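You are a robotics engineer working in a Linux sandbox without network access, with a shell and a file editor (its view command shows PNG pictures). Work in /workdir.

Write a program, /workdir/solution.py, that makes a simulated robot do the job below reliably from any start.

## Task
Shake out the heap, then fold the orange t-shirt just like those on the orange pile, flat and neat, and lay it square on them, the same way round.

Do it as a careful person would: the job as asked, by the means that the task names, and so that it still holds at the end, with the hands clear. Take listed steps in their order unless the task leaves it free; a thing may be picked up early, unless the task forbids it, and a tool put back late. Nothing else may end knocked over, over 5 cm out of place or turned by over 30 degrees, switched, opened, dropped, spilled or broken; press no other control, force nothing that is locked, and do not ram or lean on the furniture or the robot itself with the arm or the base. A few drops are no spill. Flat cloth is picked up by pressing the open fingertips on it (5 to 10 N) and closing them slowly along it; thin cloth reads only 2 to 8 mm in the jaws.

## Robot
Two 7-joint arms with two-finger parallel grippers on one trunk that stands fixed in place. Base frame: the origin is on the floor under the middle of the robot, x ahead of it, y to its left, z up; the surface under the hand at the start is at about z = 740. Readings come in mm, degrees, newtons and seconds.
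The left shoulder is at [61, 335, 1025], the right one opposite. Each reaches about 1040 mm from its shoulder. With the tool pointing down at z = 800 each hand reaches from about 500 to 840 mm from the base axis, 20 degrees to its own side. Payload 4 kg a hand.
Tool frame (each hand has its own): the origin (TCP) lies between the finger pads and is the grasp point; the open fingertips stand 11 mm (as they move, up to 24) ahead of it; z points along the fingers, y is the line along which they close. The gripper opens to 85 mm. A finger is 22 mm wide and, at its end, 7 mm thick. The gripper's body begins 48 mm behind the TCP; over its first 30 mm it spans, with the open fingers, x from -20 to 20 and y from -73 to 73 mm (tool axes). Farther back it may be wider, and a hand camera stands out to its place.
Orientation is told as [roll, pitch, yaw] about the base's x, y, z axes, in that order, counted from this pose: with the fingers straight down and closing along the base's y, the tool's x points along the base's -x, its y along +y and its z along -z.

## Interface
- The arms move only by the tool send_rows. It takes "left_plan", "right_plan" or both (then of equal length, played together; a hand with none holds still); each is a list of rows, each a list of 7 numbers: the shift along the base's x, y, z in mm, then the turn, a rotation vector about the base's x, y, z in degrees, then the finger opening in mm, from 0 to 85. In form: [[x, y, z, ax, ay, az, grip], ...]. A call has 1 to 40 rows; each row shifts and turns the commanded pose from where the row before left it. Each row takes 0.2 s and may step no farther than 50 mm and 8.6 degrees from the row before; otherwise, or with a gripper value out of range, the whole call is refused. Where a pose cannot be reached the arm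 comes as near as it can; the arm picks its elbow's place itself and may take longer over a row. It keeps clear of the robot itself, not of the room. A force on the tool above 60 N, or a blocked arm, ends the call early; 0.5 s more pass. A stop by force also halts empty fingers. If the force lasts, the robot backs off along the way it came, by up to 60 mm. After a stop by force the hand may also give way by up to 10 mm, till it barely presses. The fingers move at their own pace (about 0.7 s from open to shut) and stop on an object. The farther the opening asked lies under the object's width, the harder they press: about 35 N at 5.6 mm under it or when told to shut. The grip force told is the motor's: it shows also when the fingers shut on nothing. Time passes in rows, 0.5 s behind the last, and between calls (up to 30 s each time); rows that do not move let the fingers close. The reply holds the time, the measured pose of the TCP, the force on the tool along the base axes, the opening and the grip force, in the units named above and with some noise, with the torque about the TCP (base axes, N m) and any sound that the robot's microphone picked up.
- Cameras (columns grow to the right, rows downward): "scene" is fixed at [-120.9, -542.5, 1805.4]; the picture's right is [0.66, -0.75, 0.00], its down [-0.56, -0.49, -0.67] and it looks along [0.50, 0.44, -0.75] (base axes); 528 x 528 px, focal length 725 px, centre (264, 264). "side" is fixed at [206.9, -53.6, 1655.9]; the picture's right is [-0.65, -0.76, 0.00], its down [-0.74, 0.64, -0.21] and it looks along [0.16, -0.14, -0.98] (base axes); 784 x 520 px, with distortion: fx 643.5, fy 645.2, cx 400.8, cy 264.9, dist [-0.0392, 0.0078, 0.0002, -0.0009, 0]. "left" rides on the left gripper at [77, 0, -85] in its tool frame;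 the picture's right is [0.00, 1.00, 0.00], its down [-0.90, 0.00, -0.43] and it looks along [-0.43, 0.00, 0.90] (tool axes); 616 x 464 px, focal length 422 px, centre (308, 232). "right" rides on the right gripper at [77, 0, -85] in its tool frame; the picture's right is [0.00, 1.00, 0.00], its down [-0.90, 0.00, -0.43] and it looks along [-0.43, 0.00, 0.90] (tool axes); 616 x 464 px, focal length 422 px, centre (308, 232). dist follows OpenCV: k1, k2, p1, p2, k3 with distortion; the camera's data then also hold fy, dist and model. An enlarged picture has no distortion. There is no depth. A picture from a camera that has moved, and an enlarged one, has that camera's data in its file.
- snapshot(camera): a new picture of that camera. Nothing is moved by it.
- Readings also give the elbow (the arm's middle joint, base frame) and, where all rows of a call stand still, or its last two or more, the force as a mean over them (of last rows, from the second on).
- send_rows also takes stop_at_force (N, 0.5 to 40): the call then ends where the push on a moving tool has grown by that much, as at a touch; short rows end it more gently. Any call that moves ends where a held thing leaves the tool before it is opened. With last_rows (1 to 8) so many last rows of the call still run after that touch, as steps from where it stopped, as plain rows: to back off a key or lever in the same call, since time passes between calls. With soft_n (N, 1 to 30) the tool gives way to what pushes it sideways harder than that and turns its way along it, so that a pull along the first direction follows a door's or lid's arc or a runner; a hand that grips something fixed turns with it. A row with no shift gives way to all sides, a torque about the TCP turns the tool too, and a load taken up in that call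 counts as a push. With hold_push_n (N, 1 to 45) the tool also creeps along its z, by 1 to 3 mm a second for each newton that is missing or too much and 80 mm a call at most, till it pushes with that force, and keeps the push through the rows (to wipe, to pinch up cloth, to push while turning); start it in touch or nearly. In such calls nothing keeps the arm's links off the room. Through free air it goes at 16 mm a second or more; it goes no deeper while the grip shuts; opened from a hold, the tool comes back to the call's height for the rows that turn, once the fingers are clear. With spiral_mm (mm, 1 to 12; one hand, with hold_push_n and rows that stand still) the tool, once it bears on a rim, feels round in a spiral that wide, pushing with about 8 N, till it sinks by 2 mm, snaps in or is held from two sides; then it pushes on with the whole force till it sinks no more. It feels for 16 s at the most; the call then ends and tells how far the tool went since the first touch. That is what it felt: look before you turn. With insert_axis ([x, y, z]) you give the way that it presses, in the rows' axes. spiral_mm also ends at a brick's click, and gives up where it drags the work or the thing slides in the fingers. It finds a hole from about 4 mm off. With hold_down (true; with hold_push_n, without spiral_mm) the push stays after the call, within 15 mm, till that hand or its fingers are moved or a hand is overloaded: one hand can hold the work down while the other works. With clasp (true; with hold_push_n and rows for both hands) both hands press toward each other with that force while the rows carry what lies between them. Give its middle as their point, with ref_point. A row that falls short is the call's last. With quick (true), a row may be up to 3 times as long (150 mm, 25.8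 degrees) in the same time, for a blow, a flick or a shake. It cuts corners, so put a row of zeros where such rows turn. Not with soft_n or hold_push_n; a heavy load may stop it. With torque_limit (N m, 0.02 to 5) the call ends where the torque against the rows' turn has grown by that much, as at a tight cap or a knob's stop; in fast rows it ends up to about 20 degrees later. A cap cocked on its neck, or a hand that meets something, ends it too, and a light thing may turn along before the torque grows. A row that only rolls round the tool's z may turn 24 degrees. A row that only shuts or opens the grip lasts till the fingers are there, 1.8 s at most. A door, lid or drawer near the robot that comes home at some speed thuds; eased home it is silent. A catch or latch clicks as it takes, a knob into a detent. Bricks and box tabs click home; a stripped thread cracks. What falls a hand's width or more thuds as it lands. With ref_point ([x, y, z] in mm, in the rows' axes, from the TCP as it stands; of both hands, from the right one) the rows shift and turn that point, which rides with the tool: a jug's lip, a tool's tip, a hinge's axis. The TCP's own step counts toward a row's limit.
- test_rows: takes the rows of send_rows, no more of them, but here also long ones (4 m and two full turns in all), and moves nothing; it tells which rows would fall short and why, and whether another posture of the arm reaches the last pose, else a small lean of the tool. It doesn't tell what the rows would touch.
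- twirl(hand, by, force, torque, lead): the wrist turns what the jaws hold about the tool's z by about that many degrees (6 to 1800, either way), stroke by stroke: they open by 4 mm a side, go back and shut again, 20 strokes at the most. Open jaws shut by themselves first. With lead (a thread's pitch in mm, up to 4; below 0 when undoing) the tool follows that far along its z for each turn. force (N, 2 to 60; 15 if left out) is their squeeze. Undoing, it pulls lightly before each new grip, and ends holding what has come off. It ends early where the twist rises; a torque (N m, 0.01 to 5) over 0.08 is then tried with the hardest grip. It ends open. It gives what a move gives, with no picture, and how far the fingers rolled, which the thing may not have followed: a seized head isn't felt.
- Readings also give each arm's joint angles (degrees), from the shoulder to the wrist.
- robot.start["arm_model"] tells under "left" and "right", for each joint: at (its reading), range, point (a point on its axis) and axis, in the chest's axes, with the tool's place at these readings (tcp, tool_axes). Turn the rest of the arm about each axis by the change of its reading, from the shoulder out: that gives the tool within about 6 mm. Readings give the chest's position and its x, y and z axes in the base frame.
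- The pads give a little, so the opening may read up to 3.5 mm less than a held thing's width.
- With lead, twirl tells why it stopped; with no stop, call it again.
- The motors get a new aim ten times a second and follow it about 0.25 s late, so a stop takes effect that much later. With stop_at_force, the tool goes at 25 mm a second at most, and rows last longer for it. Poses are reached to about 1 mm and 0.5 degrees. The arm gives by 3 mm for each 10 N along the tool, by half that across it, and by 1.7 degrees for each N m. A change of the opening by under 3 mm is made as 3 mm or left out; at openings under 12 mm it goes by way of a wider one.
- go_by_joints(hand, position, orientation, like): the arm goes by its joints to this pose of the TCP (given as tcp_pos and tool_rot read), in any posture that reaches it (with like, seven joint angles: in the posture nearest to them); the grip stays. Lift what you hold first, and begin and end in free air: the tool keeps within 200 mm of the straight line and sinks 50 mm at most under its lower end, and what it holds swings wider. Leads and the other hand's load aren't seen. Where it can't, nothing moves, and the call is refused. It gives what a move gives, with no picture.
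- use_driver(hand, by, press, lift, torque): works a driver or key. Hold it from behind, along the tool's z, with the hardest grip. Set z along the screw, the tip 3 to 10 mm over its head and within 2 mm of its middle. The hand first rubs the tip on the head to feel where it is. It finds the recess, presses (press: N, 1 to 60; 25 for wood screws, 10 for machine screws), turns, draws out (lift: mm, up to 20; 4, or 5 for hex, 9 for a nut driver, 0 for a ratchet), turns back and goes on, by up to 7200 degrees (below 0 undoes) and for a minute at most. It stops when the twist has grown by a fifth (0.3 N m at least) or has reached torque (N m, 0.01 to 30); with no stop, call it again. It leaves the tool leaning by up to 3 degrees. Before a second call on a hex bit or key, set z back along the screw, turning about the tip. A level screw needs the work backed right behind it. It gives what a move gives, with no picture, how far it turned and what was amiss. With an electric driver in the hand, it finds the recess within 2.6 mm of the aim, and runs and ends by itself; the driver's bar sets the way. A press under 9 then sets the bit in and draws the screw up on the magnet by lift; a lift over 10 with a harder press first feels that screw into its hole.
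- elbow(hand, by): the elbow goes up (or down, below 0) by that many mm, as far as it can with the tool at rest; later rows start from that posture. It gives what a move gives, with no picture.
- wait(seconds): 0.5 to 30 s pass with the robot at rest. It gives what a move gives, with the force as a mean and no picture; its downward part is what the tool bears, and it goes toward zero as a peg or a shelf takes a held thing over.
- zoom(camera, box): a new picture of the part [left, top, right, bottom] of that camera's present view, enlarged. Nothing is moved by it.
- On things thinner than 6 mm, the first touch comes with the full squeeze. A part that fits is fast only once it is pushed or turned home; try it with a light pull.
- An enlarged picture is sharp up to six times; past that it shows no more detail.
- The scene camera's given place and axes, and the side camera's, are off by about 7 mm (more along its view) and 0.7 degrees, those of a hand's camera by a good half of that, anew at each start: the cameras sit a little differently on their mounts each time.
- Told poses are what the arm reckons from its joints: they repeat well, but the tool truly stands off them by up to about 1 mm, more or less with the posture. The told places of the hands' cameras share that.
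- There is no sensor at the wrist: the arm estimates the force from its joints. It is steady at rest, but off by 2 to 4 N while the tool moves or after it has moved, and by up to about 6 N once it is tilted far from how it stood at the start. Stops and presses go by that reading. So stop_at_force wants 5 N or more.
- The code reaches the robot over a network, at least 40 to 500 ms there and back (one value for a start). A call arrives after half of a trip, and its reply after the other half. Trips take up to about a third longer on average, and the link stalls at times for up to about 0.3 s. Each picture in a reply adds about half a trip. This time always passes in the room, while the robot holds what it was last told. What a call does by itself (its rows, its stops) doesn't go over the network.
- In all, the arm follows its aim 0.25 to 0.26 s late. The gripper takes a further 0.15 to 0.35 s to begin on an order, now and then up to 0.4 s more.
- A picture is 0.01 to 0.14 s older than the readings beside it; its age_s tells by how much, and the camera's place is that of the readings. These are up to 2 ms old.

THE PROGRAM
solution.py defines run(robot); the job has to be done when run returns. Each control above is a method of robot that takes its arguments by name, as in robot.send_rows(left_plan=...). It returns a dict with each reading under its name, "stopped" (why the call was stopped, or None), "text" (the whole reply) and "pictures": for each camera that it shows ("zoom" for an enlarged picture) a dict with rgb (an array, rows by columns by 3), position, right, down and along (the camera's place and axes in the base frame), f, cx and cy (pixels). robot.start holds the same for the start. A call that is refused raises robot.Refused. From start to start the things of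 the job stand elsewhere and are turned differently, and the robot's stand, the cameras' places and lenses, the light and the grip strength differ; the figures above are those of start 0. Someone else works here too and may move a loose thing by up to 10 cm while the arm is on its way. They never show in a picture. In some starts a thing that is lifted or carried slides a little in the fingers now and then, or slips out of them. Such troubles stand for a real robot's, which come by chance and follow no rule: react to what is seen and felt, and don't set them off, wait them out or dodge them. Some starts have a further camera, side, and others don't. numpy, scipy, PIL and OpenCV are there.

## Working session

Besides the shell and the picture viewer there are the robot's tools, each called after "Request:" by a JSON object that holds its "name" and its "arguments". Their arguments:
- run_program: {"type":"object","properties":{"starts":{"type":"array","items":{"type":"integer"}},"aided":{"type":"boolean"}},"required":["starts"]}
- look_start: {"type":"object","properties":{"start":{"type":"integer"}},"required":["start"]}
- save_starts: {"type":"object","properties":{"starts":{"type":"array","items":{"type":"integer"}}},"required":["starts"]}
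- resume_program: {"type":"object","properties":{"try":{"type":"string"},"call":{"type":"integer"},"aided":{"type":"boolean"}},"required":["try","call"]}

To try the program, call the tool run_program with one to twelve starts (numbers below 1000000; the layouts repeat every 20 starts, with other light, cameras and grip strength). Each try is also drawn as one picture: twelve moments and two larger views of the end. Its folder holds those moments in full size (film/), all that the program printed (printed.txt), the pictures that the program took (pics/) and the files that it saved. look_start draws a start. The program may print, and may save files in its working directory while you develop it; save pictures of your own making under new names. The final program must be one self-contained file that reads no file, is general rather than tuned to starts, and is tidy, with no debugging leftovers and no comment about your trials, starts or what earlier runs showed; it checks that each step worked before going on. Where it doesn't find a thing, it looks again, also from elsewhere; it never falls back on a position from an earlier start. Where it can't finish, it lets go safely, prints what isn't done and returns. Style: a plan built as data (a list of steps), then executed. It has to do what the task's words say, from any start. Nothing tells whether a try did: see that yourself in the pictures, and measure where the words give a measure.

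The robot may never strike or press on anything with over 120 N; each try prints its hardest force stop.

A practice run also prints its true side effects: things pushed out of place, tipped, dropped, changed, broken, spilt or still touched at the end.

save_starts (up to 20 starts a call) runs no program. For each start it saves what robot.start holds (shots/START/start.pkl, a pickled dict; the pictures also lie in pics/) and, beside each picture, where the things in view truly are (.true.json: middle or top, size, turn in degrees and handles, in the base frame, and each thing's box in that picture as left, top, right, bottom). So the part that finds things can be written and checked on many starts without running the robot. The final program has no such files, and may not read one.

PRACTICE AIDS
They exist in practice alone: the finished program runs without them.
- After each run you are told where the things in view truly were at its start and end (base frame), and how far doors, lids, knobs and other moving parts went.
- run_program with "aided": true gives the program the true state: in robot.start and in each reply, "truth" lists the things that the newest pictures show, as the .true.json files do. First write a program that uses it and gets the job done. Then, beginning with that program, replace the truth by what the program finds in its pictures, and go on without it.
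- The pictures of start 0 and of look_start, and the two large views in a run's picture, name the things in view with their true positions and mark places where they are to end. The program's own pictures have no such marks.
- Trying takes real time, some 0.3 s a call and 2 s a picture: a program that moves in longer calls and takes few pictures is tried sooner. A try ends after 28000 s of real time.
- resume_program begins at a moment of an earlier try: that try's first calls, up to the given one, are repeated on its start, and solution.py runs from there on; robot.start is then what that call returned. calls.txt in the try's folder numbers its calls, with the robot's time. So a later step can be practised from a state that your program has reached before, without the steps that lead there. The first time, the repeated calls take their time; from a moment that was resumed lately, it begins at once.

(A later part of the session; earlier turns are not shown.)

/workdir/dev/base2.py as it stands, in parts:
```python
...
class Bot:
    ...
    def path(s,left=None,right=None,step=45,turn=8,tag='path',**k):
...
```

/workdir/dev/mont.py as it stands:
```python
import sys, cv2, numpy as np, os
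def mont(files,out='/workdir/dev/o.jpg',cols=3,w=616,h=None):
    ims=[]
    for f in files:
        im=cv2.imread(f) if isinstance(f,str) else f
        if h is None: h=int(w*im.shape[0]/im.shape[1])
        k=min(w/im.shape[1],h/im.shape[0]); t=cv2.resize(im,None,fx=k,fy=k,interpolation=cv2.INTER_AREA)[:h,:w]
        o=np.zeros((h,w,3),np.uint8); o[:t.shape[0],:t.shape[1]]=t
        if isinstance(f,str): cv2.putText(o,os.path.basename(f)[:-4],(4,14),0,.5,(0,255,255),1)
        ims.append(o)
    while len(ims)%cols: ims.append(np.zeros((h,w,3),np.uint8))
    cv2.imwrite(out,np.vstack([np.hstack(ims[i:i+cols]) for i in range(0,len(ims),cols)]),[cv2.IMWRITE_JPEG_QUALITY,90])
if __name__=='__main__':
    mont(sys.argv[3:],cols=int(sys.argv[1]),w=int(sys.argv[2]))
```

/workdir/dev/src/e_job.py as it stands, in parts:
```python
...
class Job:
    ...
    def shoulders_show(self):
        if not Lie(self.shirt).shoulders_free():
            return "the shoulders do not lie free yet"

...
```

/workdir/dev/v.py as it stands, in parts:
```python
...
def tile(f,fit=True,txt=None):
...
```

Request:
{"name": "run_program", "arguments": {"starts": [0,1,2,3,4,7,8,9,11,14,15,18], "aided": true}}

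```text
start 0: the program ran to its end; ended at 579 s after 197 calls; force stops 0; side effects: none; picture: runs/016_start0/film.png
truly, at the start (base frame, mm): orange t-shirt middle [418.0, -88.0, 775.0], its own corners (two of the hem, then the upper outer ends) [[499.0, -92.0, 742.0], [423.0, -111.0, 741.0], [401.0, 10.0, 741.0], [479.0, -161.0, 743.0]], the middle of its top edge [327.0, -35.0, 741.0], 17% lying open; folded orange t-shirt middle [473.0, -492.0, 771.0], turned -75.0 degrees; folded orange t-shirt middle [483.0, -479.0, 750.0], turned -77.0 degrees
truly, at the end (base frame, mm): orange t-shirt middle [491.0, -28.0, 754.0], its own corners (two of the hem, then the upper outer ends) [[720.0, 126.0, 769.0], [579.0, -81.0, 747.0], [290.0, -134.0, 741.0], [490.0, -105.0, 751.0]], the middle of its top edge [412.0, -159.0, 763.0], 38% lying open; folded orange t-shirt middle [473.0, -492.0, 771.0], turned -75.0 degrees; folded orange t-shirt middle [483.0, -479.0, 750.0], turned -77.0 degrees
truly, parts that move: door lever turns from 0 (shut) to 40 (open) degrees: -0 at the start, -0 to -0 on the way, -0 at the end
t 578.7

start 1: the program ran to its end; ended at 569 s after 197 calls; force stops 0; side effects: none; picture: runs/016_start1/film.png
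truly, at the start (base frame, mm): orange t-shirt middle [417.0, -16.0, 777.0], its own corners (two of the hem, then the upper outer ends) [[405.0, 52.0, 742.0], [435.0, 8.0, 742.0], [427.0, -127.0, 741.0], [354.0, -2.0, 745.0]], the middle of its top edge [410.0, -50.0, 797.0], 16% lying open; folded orange t-shirt middle [404.0, -440.0, 771.0], turned -77.0 degrees; folded orange t-shirt middle [415.0, -427.0, 750.0], turned -80.0 degrees
truly, at the end (base frame, mm): orange t-shirt middle [508.0, 9.0, 753.0], its own corners (two of the hem, then the upper outer ends) [[706.0, 175.0, 748.0], [581.0, -93.0, 751.0], [344.0, -114.0, 751.0], [412.0, 21.0, 743.0]], the middle of its top edge [401.0, -27.0, 742.0], 43% lying open; folded orange t-shirt middle [404.0, -440.0, 771.0], turned -77.0 degrees; folded orange t-shirt middle [415.0, -427.0, 750.0], turned -80.0 degrees; yellow plug middle [439.0, -849.0, 745.0], turned -90.0 degrees
t 569.4

start 2: the program ran to its end; ended at 598 s after 198 calls; force stops 0; side effects: none; picture: runs/016_start2/film.png
truly, at the start (base frame, mm): orange t-shirt middle [436.0, -118.0, 775.0], its own corners (two of the hem, then the upper outer ends) [[355.0, -113.0, 742.0], [431.0, -95.0, 741.0], [453.0, -216.0, 741.0], [375.0, -45.0, 743.0]], the middle of its top edge [527.0, -171.0, 741.0], 17% lying open; folded orange t-shirt middle [376.0, -553.0, 771.0], turned -82.0 degrees; folded orange t-shirt middle [388.0, -542.0, 750.0], turned -85.0 degrees
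truly, at the end (base frame, mm): orange t-shirt middle [506.0, -75.0, 756.0], its own corners (two of the hem, then the upper outer ends) [[689.0, 72.0, 764.0], [601.0, -67.0, 741.0], [435.0, -189.0, 744.0], [465.0, -148.0, 758.0]], the middle of its top edge [396.0, -156.0, 746.0], 32% lying open; folded orange t-shirt middle [376.0, -553.0, 771.0], turned -82.0 degrees; folded orange t-shirt middle [388.0, -542.0, 750.0], turned -85.0 degrees
t 598.4

start 3: the program ran to its end; ended at 627 s after 196 calls; force stops 0; side effects: none; picture: runs/016_start3/film.png
truly, at the start (base frame, mm): orange t-shirt middle [417.0, -116.0, 777.0], its own corners (two of the hem, then the upper outer ends) [[405.0, -48.0, 742.0], [435.0, -92.0, 742.0], [427.0, -227.0, 741.0], [354.0, -102.0, 745.0]], the middle of its top edge [410.0, -150.0, 797.0], 16% lying open; folded orange t-shirt middle [425.0, -543.0, 771.0], turned -69.0 degrees; folded orange t-shirt middle [433.0, -531.0, 750.0], turned -72.0 degrees
truly, at the end (base frame, mm): orange t-shirt middle [556.0, -17.0, 759.0], its own corners (two of the hem, then the upper outer ends) [[401.0, -87.0, 752.0], [471.0, -52.0, 742.0], [627.0, -32.0, 746.0], [561.0, -147.0, 762.0]], the middle of its top edge [647.0, 76.0, 759.0], 31% lying open; folded orange t-shirt middle [425.0, -543.0, 771.0], turned -69.0 degrees; folded orange t-shirt middle [433.0, -531.0, 750.0], turned -72.0 degrees
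t 627.1

start 4: the program ran to its end; ended at 567 s after 197 calls; force stops 0; side effects: none; picture: runs/016_start4/film.png
truly, at the start (base frame, mm): orange t-shirt middle [436.0, -18.0, 775.0], its own corners (two of the hem, then the upper outer ends) [[355.0, -13.0, 742.0], [431.0, 5.0, 741.0], [453.0, -116.0, 741.0], [375.0, 55.0, 743.0]], the middle of its top edge [527.0, -71.0, 741.0], 17% lying open; folded orange t-shirt middle [513.0, -468.0, 771.0], turned -85.0 degrees; folded orange t-shirt middle [525.0, -460.0, 750.0], turned -87.0 degrees
truly, at the end (base frame, mm): orange t-shirt middle [526.0, -36.0, 756.0], its own corners (two of the hem, then the upper outer ends) [[698.0, 192.0, 757.0], [557.0, 3.0, 741.0], [421.0, -113.0, 741.0], [483.0, -14.0, 746.0]], the middle of its top edge [408.0, -131.0, 762.0], 30% lying open; folded orange t-shirt middle [513.0, -468.0, 771.0], turned -85.0 degrees; folded orange t-shirt middle [525.0, -460.0, 750.0], turned -87.0 degrees; yellow plug middle [439.0, -849.0, 745.0], turned -90.0 degrees
t 566.6

start 7: the program ran to its end; ended at 558 s after 199 calls; force stops 0; side effects: none; picture: runs/016_start7/film.png
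truly, at the start (base frame, mm): orange t-shirt middle [437.0, -40.0, 777.0], its own corners (two of the hem, then the upper outer ends) [[449.0, -108.0, 742.0], [419.0, -63.0, 742.0], [427.0, 71.0, 741.0], [500.0, -54.0, 745.0]], the middle of its top edge [444.0, -6.0, 797.0], 17% lying open; folded orange t-shirt middle [518.0, -438.0, 771.0], turned -102.0 degrees; folded orange t-shirt middle [528.0, -441.0, 750.0], turned -105.0 degrees
truly, at the end (base frame, mm): orange t-shirt middle [516.0, -39.0, 758.0], its own corners (two of the hem, then the upper outer ends) [[687.0, 193.0, 754.0], [522.0, -23.0, 752.0], [464.0, -167.0, 741.0], [505.0, -10.0, 741.0]], the middle of its top edge [349.0, -138.0, 759.0], 31% lying open; folded orange t-shirt middle [518.0, -438.0, 771.0], turned -102.0 degrees; folded orange t-shirt middle [528.0, -441.0, 750.0], turned -105.0 degrees; yellow plug middle [439.0, -849.0, 745.0], turned -90.0 degrees
truly, parts that move: door lever turns from 0 (shut) to 40 (open) degrees: -0 at the start, -0 to -0 on the way, -0 at the end
t 558.1

start 8: the program ran to its end; ended at 559 s after 191 calls; force stops 0; side effects: none; picture: runs/016_start8/film.png
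truly, at the start (base frame, mm): orange t-shirt middle [417.0, -16.0, 777.0], its own corners (two of the hem, then the upper outer ends) [[405.0, 52.0, 742.0], [435.0, 8.0, 742.0], [427.0, -127.0, 741.0], [354.0, -2.0, 745.0]], the middle of its top edge [410.0, -50.0, 797.0], 16% lying open; folded orange t-shirt middle [466.0, -461.0, 771.0], turned -88.0 degrees; folded orange t-shirt middle [475.0, -456.0, 750.0], turned -91.0 degrees
truly, at the end (base frame, mm): orange t-shirt middle [582.0, -9.0, 749.0], its own corners (two of the hem, then the upper outer ends) [[717.0, 245.0, 755.0], [476.0, 49.0, 754.0], [733.0, -263.0, 753.0], [452.0, 112.0, 741.0]], the middle of its top edge [475.0, -155.0, 742.0], 55% lying open; folded orange t-shirt middle [466.0, -461.0, 771.0], turned -88.0 degrees; folded orange t-shirt middle [475.0, -456.0, 750.0], turned -91.0 degrees; yellow plug middle [439.0, -849.0, 745.0], turned -90.0 degrees
t 559.3

start 9: the program ran to its end; ended at 624 s after 191 calls; force stops 0; side effects: none; picture: runs/016_start9/film.png
truly, at the start (base frame, mm): orange t-shirt middle [437.0, -140.0, 777.0], its own corners (two of the hem, then the upper outer ends) [[449.0, -208.0, 742.0], [419.0, -163.0, 742.0], [427.0, -29.0, 741.0], [500.0, -154.0, 745.0]], the middle of its top edge [444.0, -106.0, 797.0], 17% lying open; folded orange t-shirt middle [441.0, -547.0, 771.0], turned -96.0 degrees; folded orange t-shirt middle [450.0, -549.0, 750.0], turned -98.0 degrees
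truly, at the end (base frame, mm): orange t-shirt middle [534.0, -97.0, 757.0], its own corners (two of the hem, then the upper outer ends) [[395.0, -297.0, 742.0], [487.0, -182.0, 756.0], [649.0, 101.0, 741.0], [423.0, -120.0, 741.0]], the middle of its top edge [535.0, 27.0, 742.0], 36% lying open; folded orange t-shirt middle [441.0, -547.0, 771.0], turned -96.0 degrees; folded orange t-shirt middle [450.0, -549.0, 750.0], turned -98.0 degrees
t 623.7

start 11: the program ran to its end; ended at 560 s after 198 calls; force stops 0; side effects: none; picture: runs/016_start11/film.png
truly, at the start (base frame, mm): orange t-shirt middle [418.0, -38.0, 775.0], its own corners (two of the hem, then the upper outer ends) [[499.0, -43.0, 742.0], [423.0, -61.0, 741.0], [401.0, 60.0, 741.0], [479.0, -111.0, 743.0]], the middle of its top edge [327.0, 15.0, 741.0], 17% lying open; folded orange t-shirt middle [498.0, -453.0, 771.0], turned -76.0 degrees; folded orange t-shirt middle [508.0, -440.0, 750.0], turned -78.0 degrees
truly, at the end (base frame, mm): orange t-shirt middle [584.0, 83.0, 760.0], its own corners (two of the hem, then the upper outer ends) [[673.0, 72.0, 748.0], [517.0, 210.0, 748.0], [464.0, -28.0, 743.0], [694.0, 178.0, 752.0]], the middle of its top edge [582.0, 70.0, 742.0], 27% lying open; folded orange t-shirt middle [498.0, -453.0, 771.0], turned -76.0 degrees; folded orange t-shirt middle [508.0, -440.0, 750.0], turned -78.0 degrees; yellow plug middle [439.0, -849.0, 745.0], turned -90.0 degrees
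t 560.1

start 14: the program ran to its end; ended at 670 s after 197 calls; force stops 0; side effects: none; picture: runs/016_start14/film.png
truly, at the start (base frame, mm): orange t-shirt middle [417.0, -116.0, 777.0], its own corners (two of the hem, then the upper outer ends) [[405.0, -48.0, 742.0], [435.0, -92.0, 742.0], [427.0, -227.0, 741.0], [354.0, -102.0, 745.0]], the middle of its top edge [410.0, -150.0, 797.0], 16% lying open; folded orange t-shirt middle [425.0, -556.0, 771.0], turned -90.0 degrees; folded orange t-shirt middle [433.0, -553.0, 750.0], turned -92.0 degrees
truly, at the end (base frame, mm): orange t-shirt middle [604.0, -113.0, 752.0], its own corners (two of the hem, then the upper outer ends) [[730.0, 153.0, 748.0], [583.0, -44.0, 749.0], [700.0, -363.0, 753.0], [469.0, -6.0, 741.0]], the middle of its top edge [497.0, -264.0, 743.0], 52% lying open; folded orange t-shirt middle [425.0, -556.0, 771.0], turned -90.0 degrees; folded orange t-shirt middle [433.0, -553.0, 750.0], turned -92.0 degrees
truly, parts that move: door lever turns from 0 (shut) to 40 (open) degrees: -0 at the start, -0 to -0 on the way, -0 at the end
t 669.7

start 15: the program ran to its end; ended at 635 s after 201 calls; force stops 0; side effects: none; picture: runs/016_start15/film.png
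truly, at the start (base frame, mm): orange t-shirt middle [417.0, -116.0, 777.0], its own corners (two of the hem, then the upper outer ends) [[405.0, -48.0, 742.0], [435.0, -92.0, 742.0], [427.0, -227.0, 741.0], [354.0, -102.0, 745.0]], the middle of its top edge [410.0, -150.0, 797.0], 16% lying open; folded orange t-shirt middle [490.0, -550.0, 771.0], turned -88.0 degrees; folded orange t-shirt middle [499.0, -545.0, 750.0], turned -90.0 degrees
truly, at the end (base frame, mm): orange t-shirt middle [520.0, -89.0, 758.0], its own corners (two of the hem, then the upper outer ends) [[437.0, -123.0, 762.0], [699.0, -292.0, 754.0], [445.0, -42.0, 766.0], [459.0, 83.0, 752.0]], the middle of its top edge [411.0, -28.0, 749.0], 31% lying open; folded orange t-shirt middle [490.0, -550.0, 771.0], turned -88.0 degrees; folded orange t-shirt middle [499.0, -545.0, 750.0], turned -90.0 degrees
truly, parts that move: door lever turns from 0 (shut) to 40 (open) degrees: -0 at the start, -0 to -0 on the way, -0 at the end
t 634.6

start 18: the program ran to its end; ended at 586 s after 196 calls; force stops 0; side effects: none; picture: runs/016_start18/film.png
truly, at the start (base frame, mm): orange t-shirt middle [418.0, -138.0, 775.0], its own corners (two of the hem, then the upper outer ends) [[499.0, -143.0, 742.0], [423.0, -161.0, 741.0], [401.0, -40.0, 741.0], [479.0, -211.0, 743.0]], the middle of its top edge [327.0, -85.0, 741.0], 17% lying open; folded orange t-shirt middle [367.0, -577.0, 771.0], turned -88.0 degrees; folded orange t-shirt middle [376.0, -572.0, 750.0], turned -91.0 degrees
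truly, at the end (base frame, mm): orange t-shirt middle [502.0, -80.0, 753.0], its own corners (two of the hem, then the upper outer ends) [[430.0, -312.0, 746.0], [406.0, -117.0, 753.0], [698.0, 52.0, 760.0], [364.0, -202.0, 743.0]], the middle of its top edge [591.0, -64.0, 747.0], 37% lying open; folded orange t-shirt middle [367.0, -577.0, 771.0], turned -88.0 degrees; folded orange t-shirt middle [376.0, -572.0, 750.0], turned -91.0 degrees
truly, parts that move: door lever turns from 0 (shut) to 40 (open) degrees: -0 at the start, -0 to -0 on the way, -0 at the end
t 586.1
```

```bash
cd /workdir; for d in runs/016_start*; do echo $d; grep '>>>\|VARIANT' $d/log.txt | cut -c1-110 | sed 's/the shoulders do not lie free yet/./' | tr '\n' ';' | sed 's/>>> t=[0-9]* real=[0-9]* //g'; echo; done; mkdir -p /tmp/x; python3 - <<'E'
import sys; sys.argv=['']
exec(open('/workdir/dev/v.py').read().split("if __name__")[0])
T=[]
for s in (0,1,2,3,4,7):
    t=[tile(f) for f in sorted(glob.glob(f'runs/016_start{s}/L*.pkl')) if re.search('shake|lay|survey|recover',f)]
    T+=(t+[np.zeros((640,640,3),'u1')]*12)[:12]
mont(T,cols=12,w=165)
E
```

```text
runs/016_start0
VARIANT 0;call=25 survey: done;call=41 shake out: .;call=56 shake out: .;call=72 shake out: .;call=88 shake out: .;call=103 shake out: .;call=119 shake out: .;call=134 shake out: .;call=151 shake out: .;call=166 shake out: .;call=182 shake out: .;call=197 shake out: .;call=197 Not done: shake out, lay flat, fold far side, fold near side, fold in half, stack;
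runs/016_start1
VARIANT 1;call=25 survey: done;call=41 shake out: .;call=56 shake out: .;call=72 shake out: .;call=88 shake out: .;call=103 shake out: .;call=119 shake out: .;call=134 shake out: .;call=150 shake out: .;call=166 shake out: .;call=181 shake out: .;call=197 shake out: .;call=197 Not done: shake out, lay flat, fold far side, fold near side, fold in half, stack;
runs/016_start11
VARIANT 1;call=25 survey: done;call=40 shake out: .;call=56 shake out: .;call=71 shake out: .;call=88 shake out: .;call=104 shake out: .;call=119 shake out: .;call=136 shake out: .;call=151 shake out: .;call=167 shake out: .;call=183 shake out: .;call=198 shake out: .;call=198 Not done: shake out, lay flat, fold far side, fold near side, fold in half, stack;
runs/016_start14
VARIANT 0;call=25 survey: done;call=41 shake out: .;call=56 shake out: .;call=72 shake out: .;call=88 shake out: .;call=103 shake out: .;call=119 shake out: .;call=134 shake out: .;call=150 shake out: .;call=165 shake out: .;call=181 shake out: .;call=197 shake out: .;call=197 Not done: shake out, lay flat, fold far side, fold near side, fold in half, stack;
runs/016_start15
VARIANT 1;call=25 survey: done;call=41 shake out: .;call=56 shake out: .;call=72 shake out: .;call=87 shake out: .;call=104 shake out: .;call=120 shake out: .;call=137 shake out: .;call=152 shake out: .;call=169 shake out: .;call=184 shake out: .;call=201 shake out: .;call=201 Not done: shake out, lay flat, fold far side, fold near side, fold in half, stack;
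runs/016_start18
VARIANT 1;call=25 survey: done;call=41 shake out: .;call=56 shake out: .;call=72 shake out: .;call=87 shake out: .;call=103 shake out: .;call=118 shake out: .;call=134 shake out: .;call=149 shake out: .;call=165 shake out: .;call=180 shake out: .;call=196 shake out: .;call=196 Not done: shake out, lay flat, fold far side, fold near side, fold in half, stack;
runs/016_start2
VARIANT 1;call=25 survey: done;call=41 shake out: .;call=56 shake out: .;call=72 shake out: .;call=88 shake out: .;call=103 shake out: .;call=119 shake out: .;call=135 shake out: .;call=151 shake out: .;call=167 shake out: .;call=183 shake out: .;call=198 shake out: .;call=198 Not done: shake out, lay flat, fold far side, fold near side, fold in half, stack;
runs/016_start3
VARIANT 0;call=25 survey: done;call=41 shake out: .;call=57 shake out: .;call=72 shake out: .;call=88 shake out: .;call=103 shake out: .;call=118 shake out: .;call=134 shake out: .;call=149 shake out: .;call=165 shake out: .;call=180 shake out: .;call=196 shake out: .;call=196 Not done: shake out, lay flat, fold far side, fold near side, fold in half, stack;
runs/016_start4
VARIANT 1;call=25 survey: done;call=41 shake out: .;call=56 shake out: .;call=72 shake out: .;call=87 shake out: .;call=103 shake out: .;call=118 shake out: .;call=134 shake out: .;call=149 shake out: .;call=165 shake out: .;call=181 shake out: .;call=197 shake out: .;call=197 Not done: shake out, lay flat, fold far side, fold near side, fold in half, stack;
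runs/016_start7
VARIANT 0;call=25 survey: done;call=41 shake out: .;call=56 shake out: .;call=72 shake out: .;call=87 shake out: .;call=105 shake out: .;call=120 shake out: .;call=137 shake out: .;call=152 shake out: .;call=168 shake out: .;call=183 shake out: .;call=199 shake out: .;call=199 Not done: shake out, lay flat, fold far side, fold near side, fold in half, stack;
runs/016_start8
VARIANT 1;call=20 survey: done;call=35 shake out: .;call=51 shake out: .;call=66 shake out: .;call=82 shake out: .;call=97 shake out: .;call=113 shake out: .;call=128 shake out: .;call=144 shake out: .;call=160 shake out: .;call=176 shake out: .;call=191 shake out: .;call=191 Not done: shake out, lay flat, fold far side, fold near side, fold in half, stack;
runs/016_start9
VARIANT 1;call=20 survey: done;call=36 shake out: .;call=51 shake out: .;call=67 shake out: .;call=82 shake out: .;call=98 shake out: .;call=113 shake out: .;call=129 shake out: .;call=144 shake out: .;call=160 shake out: .;call=175 shake out: .;call=191 shake out: .;call=191 Not done: shake out, lay flat, fold far side, fold near side, fold in half, stack;
```

View /workdir/dev/o.jpg

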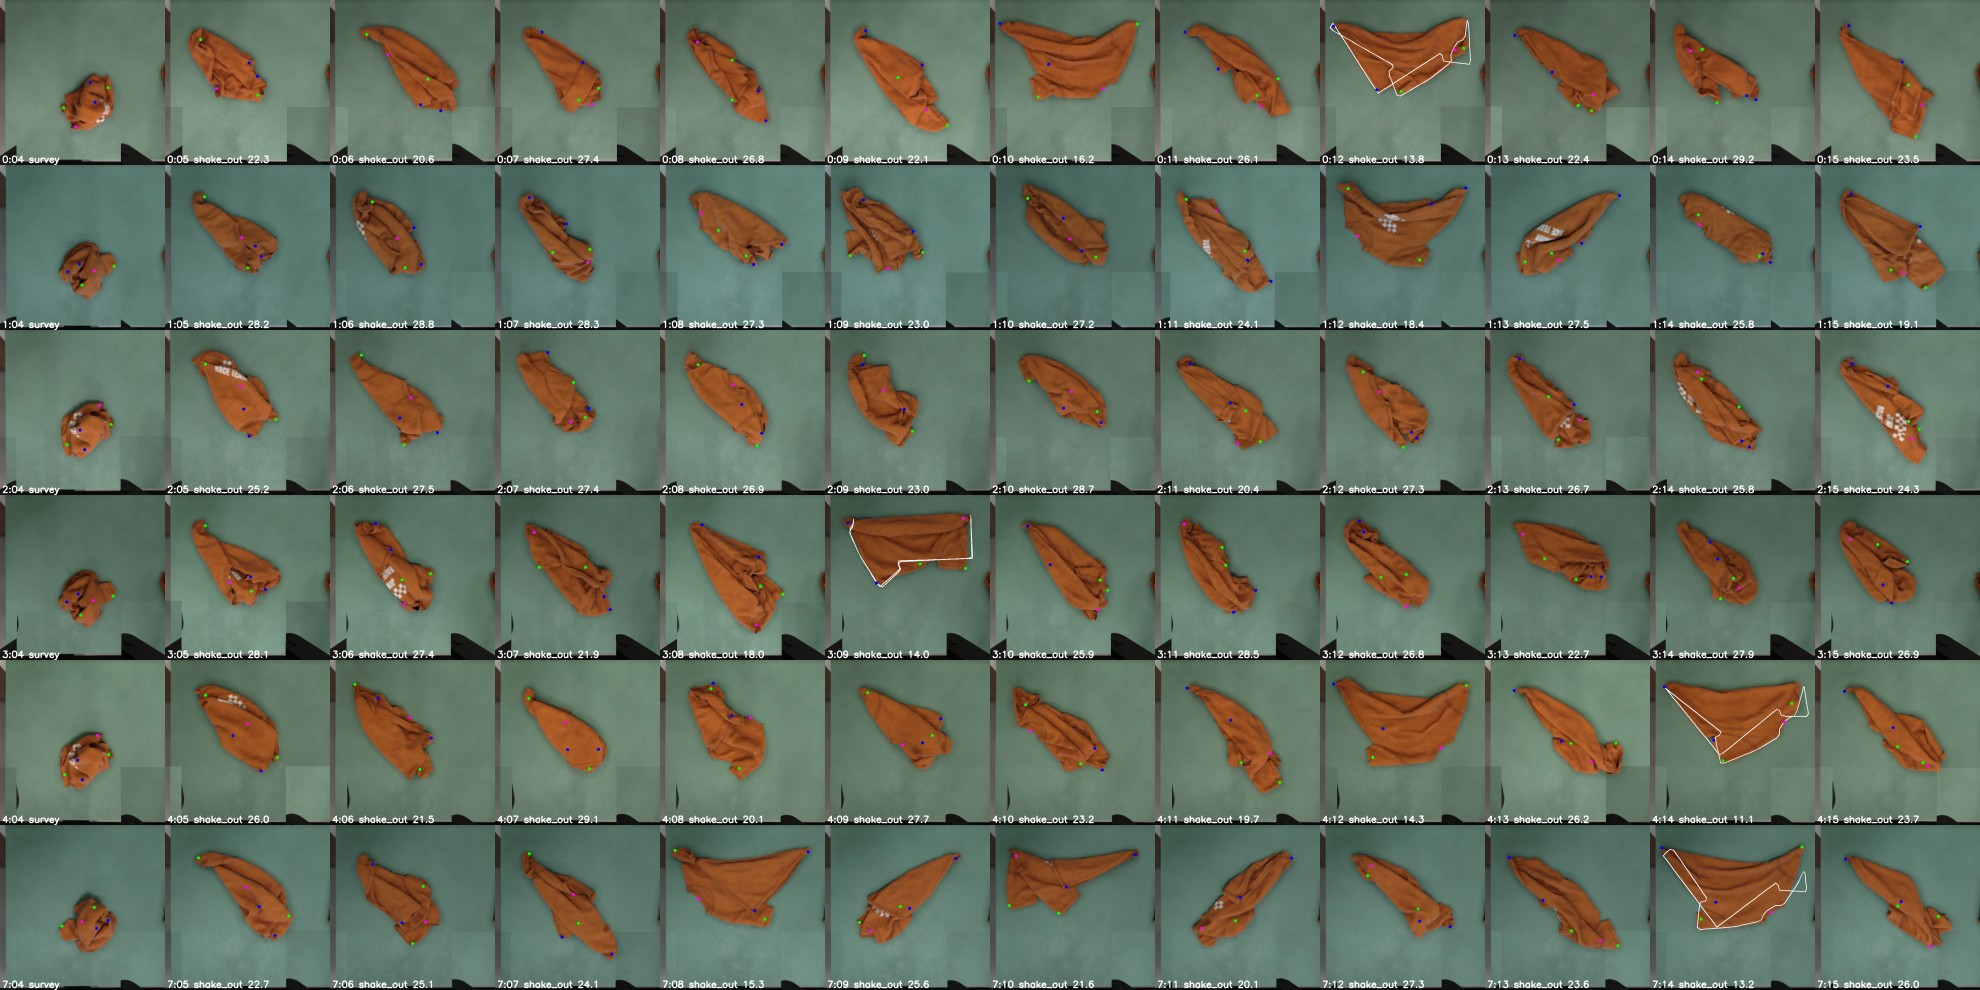

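```bash
cd /workdir; ls runs/004_start1 runs/004_start1/pics | head -60; cat dev/e3.py; grep -n "def " dev/base2.py dev/base1.py | head -60; cat dev/tfit.py | head -40
```

```text
runs/004_start1:
calls.txt
film
film.png
log.txt
look01_heap.pkl
look02_s0.pkl
look04_s1.pkl
look06_s2.pkl
look08_s3.pkl
look10_s4.pkl
look12_s5.pkl
p03_hang2.jpg
p05_hang2.jpg
p07_hang2.jpg
p09_hang2.jpg
p11_hang2.jpg
pics
printed.txt
solution.py
top01_heap.jpg
top02_s0.jpg
top04_s1.jpg
top06_s2.jpg
top08_s3.jpg
top10_s4.jpg
top12_s5.jpg

runs/004_start1/pics:
000_left.json
000_left.png
000_right.json
000_right.png
000_scene.json
000_scene.png
000_side.json
000_side.png
004_left.json
004_left.png
005_zoom.json
005_zoom.png
006_zoom.json
006_zoom.png
007_zoom.json
007_zoom.png
008_zoom.json
008_zoom.png
009_zoom.json
009_zoom.png
010_zoom.json
010_zoom.png
012_left.json
012_left.png
030_left.json
030_left.png
031_zoom.json
031_zoom.png
032_zoom.json
032_zoom.png
033_zoom.json
def run(robot):
    b=Bot(robot)
    c0=np.array(b.truth['centre']); b.yc=yc=round((c0[1]+28)/50)*50
    b.home()
    C=b.look('heap')
    cen=C.mean(0); p=C[np.argmax(np.linalg.norm(C-cen,axis=1))]
    b.one(b.inside(p),p-cen)
    done=[]
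    for i in range(6):
        C=b.look(f's{i}')
        K=np.array(b.truth['own_corners'])[:,:2]
        ex=[np.linalg.norm(C-k,axis=1).min()<18 and np.sort(np.linalg.norm(K-k,axis=1))[1]>45 for k in K]
        print(i,b.truth['lies_open'],end=' ')
        if b.truth['lies_open']>.93 or i==5: break
        if ex[0] and ex[1] and np.linalg.norm(K[0]-K[1])>140 and done[-1:]!=['hem']: p,q=K[0],K[1]; t='hem'
        elif ex[2] and ex[3] and np.linalg.norm(K[2]-K[3])>140 and done[-1:]!=['sl']: p,q=K[2],K[3]; t='sl'
        else:
            Hh=cv2.convexHull(C.astype('f4'))[:,0]; D=np.linalg.norm(Hh[:,None]-Hh,axis=2)
            if done[-1:]==['far']:
                D=D*(np.minimum(Hh[:,None,0],Hh[None,:,0])<620)*(np.maximum(Hh[:,None,0],Hh[None,:,0])<660)+D*.01
            i,j=np.unravel_index(D.argmax(),D.shape); p,q=Hh[i],Hh[j]; t='far'
        done.append(t); print(t,end='; '); log('ACTION',t,p,q)
        b.two(b.inside(p),b.inside(q))
dev/base2.py:8:def log(*a):
dev/base2.py:12:def ori(roll=0,pitch=0,yaw=0): return Rot.from_euler('xyz',[roll,pitch,yaw],degrees=True).as_matrix()@DOWN
dev/base2.py:13:def rpy(R): return [float(a) for a in Rot.from_matrix(R@DOWN).as_euler('xyz',degrees=True)]
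dev/base2.py:14:def unit(v): v=np.asarray(v,float); return v/max(np.linalg.norm(v),1e-9)
dev/base2.py:15:def ang(v): return np.degrees(np.arctan2(v[1],v[0]))
dev/base2.py:16:def proj(c,P):
dev/base2.py:21:def ortho(c,z=746):
dev/base2.py:24:def px(p): return (int(round((Y0-p[1])/RES)),int(round((X0-p[0])/RES)))
dev/base2.py:25:def orange(im):
dev/base2.py:29:    def __init__(s,robot):
dev/base2.py:34:    def keep(s,r):
dev/base2.py:38:    def pos(s,h): return np.array(s.last[h+'_tcp_pos'],float)
dev/base2.py:39:    def rot(s,h): return ori(*s.last[h+'_tool_rot'])
dev/base2.py:40:    def yaw(s,h):
dev/base2.py:43:    def note(s,tag,hs=SG):
dev/base2.py:46:    def send(s,tag='rows',**k):
dev/base2.py:48:    def wait(s,t): s.last=s.r.wait(seconds=t); s.note('wait')
dev/base2.py:49:    def joints(s,h,p,R,like=None):
dev/base2.py:52:    def path(s,left=None,right=None,step=45,turn=8,tag='path',**k):
dev/base2.py:68:    def snap(s,cam,name=None,box=None):
dev/base2.py:75:    def home(s,hs=('left','right')):
dev/base2.py:82:    def look(s,name,tiles=True):
dev/base2.py:108:    def yawfor(s,h,a,mid=110):
dev/base2.py:111:    def pinch(s,tg,w=40,push=7):
dev/base2.py:118:    def shake(s,hs,n=2):
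dev/base2.py:121:    def inside(s,p,r=30):
dev/base2.py:124:    def one(s,p,d):
dev/base2.py:132:    def two(s,p,q,L=None,x1=700,x0=300):
dev/base2.py:138:        def at(x,z,l,t): return {h:([x,yc+SG[h]*l/2,z],ori(0,t,SG[h]*90)) for h in SG}
dev/base2.py:139:        def go(*w,**k): return s.path(**{h:[x[h] for x in w] for h in SG},**k)
dev/base1.py:7:def ori(roll=0,pitch=0,yaw=0): return Rot.from_euler('xyz',[roll,pitch,yaw],degrees=True).as_matrix()@DOWN
dev/base1.py:8:def rpy(R): return [float(a) for a in Rot.from_matrix(R@DOWN).as_euler('xyz',degrees=True)]
dev/base1.py:9:def proj(c,P):
dev/base1.py:14:def ortho(c,z=744):
dev/base1.py:17:def px(p): return (int(round((Y0-p[1])/RES)),int(round((X0-p[0])/RES)))
dev/base1.py:18:def orange(im):
dev/base1.py:22:    def __init__(s,robot):
dev/base1.py:27:    def keep(s,r):
dev/base1.py:30:    def pos(s,h): return np.array(s.last[h+'_tcp_pos'],float)
dev/base1.py:31:    def rot(s,h): return ori(*s.last[h+'_tool_rot'])
dev/base1.py:32:    def note(s,tag,hs=SG):
dev/base1.py:35:    def send(s,tag='rows',**k):
dev/base1.py:37:    def wait(s,t): s.last=s.r.wait(seconds=t); s.note('wait')
dev/base1.py:38:    def joints(s,h,p,R,like=None):
dev/base1.py:41:    def path(s,left=None,right=None,step=45,turn=8,tag='path',**k):
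dev/base1.py:58:    def snap(s,cam,name=None,box=None):
dev/base1.py:65:    def top(s,c,name):
import sys,glob,pickle,time; sys.path.insert(0,'dev')
from mont import mont
for f in ('a_head','b_vision','c_pattern'): exec(open(f'dev/src/{f}.py').read())
def load(f):
    d=pickle.load(open(f,'rb')); yc=d['yc']
    va,vb=top_view(d['a'],746),top_view(d['b'],746)
    ok=(MAP_Y<yc+303)&(MAP_Y>yc-300)&(MAP_X>200)&(MAP_X<845)
    (c1,p1),(c2,p2)=cloth_in(va*ok[...,None]),cloth_in(vb*ok[...,None])
    P=patches(c1|c2,p1|p2)
    return d,va,(P[0] if P else None)
def px(p): return int(round(p[1]-MAP_CORNER[1])),int(round(p[0]-MAP_CORNER[0]))
def draw(v,P,L,yc,truth=None,txt=''):
    o=np.ascontiguousarray(v.clip(0,255).astype('u1')[:,:,::-1])
    for p in P.printed[::2]: o[px(p)[::-1]]=(255,0,255)
    cv2.polylines(o,[np.array([px(p) for p in P.outline])],True,(0,255,255),1)
    if L:
        E=np.vstack(L.drape.folded(*PATTERN_EDGE.T)).T
        cv2.polylines(o,[np.array([px(p) for p in E])],True,(255,255,255),2)
        for s in(1,-1): cv2.circle(o,px(L.place(s*145,420)),9,(0,255,0) if L.clearance(s*145,420)>25 else (0,0,255),-1)
    if truth:
        for p in truth['own_corners']+[truth['neck']]: cv2.circle(o,px(p),7,(255,0,0),-1)
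    o=np.ascontiguousarray(o[50:680,px((0,yc-320))[0]:px((0,yc+320))[0]][::-1,::-1])
    cv2.putText(o,txt,(10,620),0,1.3,(255,255,255),3)
    return o
if __name__=='__main__':
    ims=[]
    for f in sorted(glob.glob('runs/00[456]_start*/look*.pkl')):
        d,v,P=load(f)
        if P is None or d['truth']['lies_open']<.37: continue
        t=time.time(); L=Lie(P); t=time.time()-t
        K=np.array(d['truth']['own_corners']+[d['truth']['neck']])[:,:2]
        e=min(np.mean([gap(L.place(s*u,w),k) for (u,w),k in zip([(165,8),(-165,8),(265,365),(-265,365),(0,452)],K)]) for s in(1,-1))
        ims.append((L.error,draw(v,P,L,d['yc'],d['truth'],f'{L.error:.1f} e{e:.0f} A{P.area/1e3:.0f}')))
    ims.sort(key=lambda a:a[0]); print(len(ims),t)
    mont([i for _,i in ims],cols=8,w=244)
```

```bash
cd /workdir; sed -n 108,160p dev/base2.py; python3 - <<'E'
import sys,glob; sys.path.insert(0,'dev')
from mont import mont
import cv2,numpy as np
T=[]
for s in (0,1,2,3,4,8,9,11):
    t=[cv2.resize(cv2.imread(f),(400,400)) for f in sorted(glob.glob(f'runs/004_start{s}/top*.jpg'))]
    T+=(t+[np.zeros((400,400,3),'u1')]*7)[:7]
mont(T,cols=14,w=140)
E
```

```text
    def yawfor(s,h,a,mid=110):
        y=a-90
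        return y+180*round((SG[h]*mid-y)/180)
    def pinch(s,tg,w=40,push=7):
        """tg: hand -> (xy, yaw)"""
        s.path(**{h:[([*(p+[0,SG[h]*30]),900],ori(0,0,(y+s.yaw(h))/2),w),([*p,830],ori(0,0,y),w),([*p,785],None,w)] for h,(p,y) in tg.items()},tag='above')
        s.path(**{h:[([*p,755],None,w)] for h,(p,y) in tg.items()},step=5,stop_at_force=6,tag='touch')
        rows=[[0,0,0,0,0,0,w]]+[[.3*(-1)**i,0,0,0,0,0,w*(1-(i+1)/6)] for i in range(6)]+[[0]*7]
        s.send('pinch',**{h+'_plan':rows for h in tg},hold_push_n=push)
        for h in tg: s.grip[h]=0
    def shake(s,hs,n=2):
        sh=[[0,0,-90,0,0,0,0],[0,0,90,0,0,0,0]]*n+[[60,0,0,0,0,0,0],[-120,0,0,0,0,0,0],[120,0,0,0,0,0,0],[-60,0,0,0,0,0,0]]+[[0]*7]*2
        s.send('shake',**{h+'_plan':sh for h in hs},quick=True)
    def inside(s,p,r=30):
        q=np.c_[GX[s.mask],GY[s.mask]]; q=q[np.linalg.norm(q-p[:2],axis=1)<r]
        return q.mean(0) if len(q) else np.array(p[:2])
    def one(s,p,d):
        yc=s.yc
        s.pinch({'left':(p,s.yawfor('left',ang(d)))})
        s.path(left=[(s.pos('left')+[0,0,80],None),([450,yc-20,1100],ori(0,15,115)),([440,yc-60,1300],ori(0,35,115))],tag='raise')
        s.shake(['left'])
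        s.path(left=[([470,yc-190,1220],ori(0,30,115)),([470,yc,950],ori(0,15,100)),([470,yc+220,790],ori(0,10,90))],tag='lay')
        s.path(left=[(None,None,60),([470,yc+240,900],None,85)],tag='release')
        s.home(('left',))
    def two(s,p,q,L=None,x1=700,x0=300):
        yc=s.yc
        if p[1]<q[1]: p,q=q,p
        a=ang(p-q)-90
        s.pinch({'left':(p,90+a),'right':(q,-90+a)})
        D=np.linalg.norm(p-q)
        def at(x,z,l,t): return {h:([x,yc+SG[h]*l/2,z],ori(0,t,SG[h]*90)) for h in SG}
        def go(*w,**k): return s.path(**{h:[x[h] for x in w] for h in SG},**k)
        go({h:(s.pos(h)+[0,0,80],None) for h in SG},at(440,1050,D*.95,10),at(430,1230,D*.95,20),tag='raise2')
        s.shake(SG,1)
        go(at(430,1230,max(D+20,L or 520),20),step=10,stop_at_force=6,tag='stretch')
        D=np.linalg.norm(s.pos('left')-s.pos('right'))-10
        go(at(430,1230,D,20),tag='relax')
        s.shake(SG,2)
        s.snap('scene','hang2'); log('TRUTH hang',D,s.truth)
        go(at(x0+30,1200,D,20),at(x0+60,1080,D,15),at(x0+220,880,D,10),at(x1,785,D,5),tag='lay2')
        s.path(**{h:[(None,None,50),(s.pos(h)+[-10,0,60],None,60),(s.pos(h)+[-60,0,150],None,85)] for h in SG},tag='release')
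        s.home()
```

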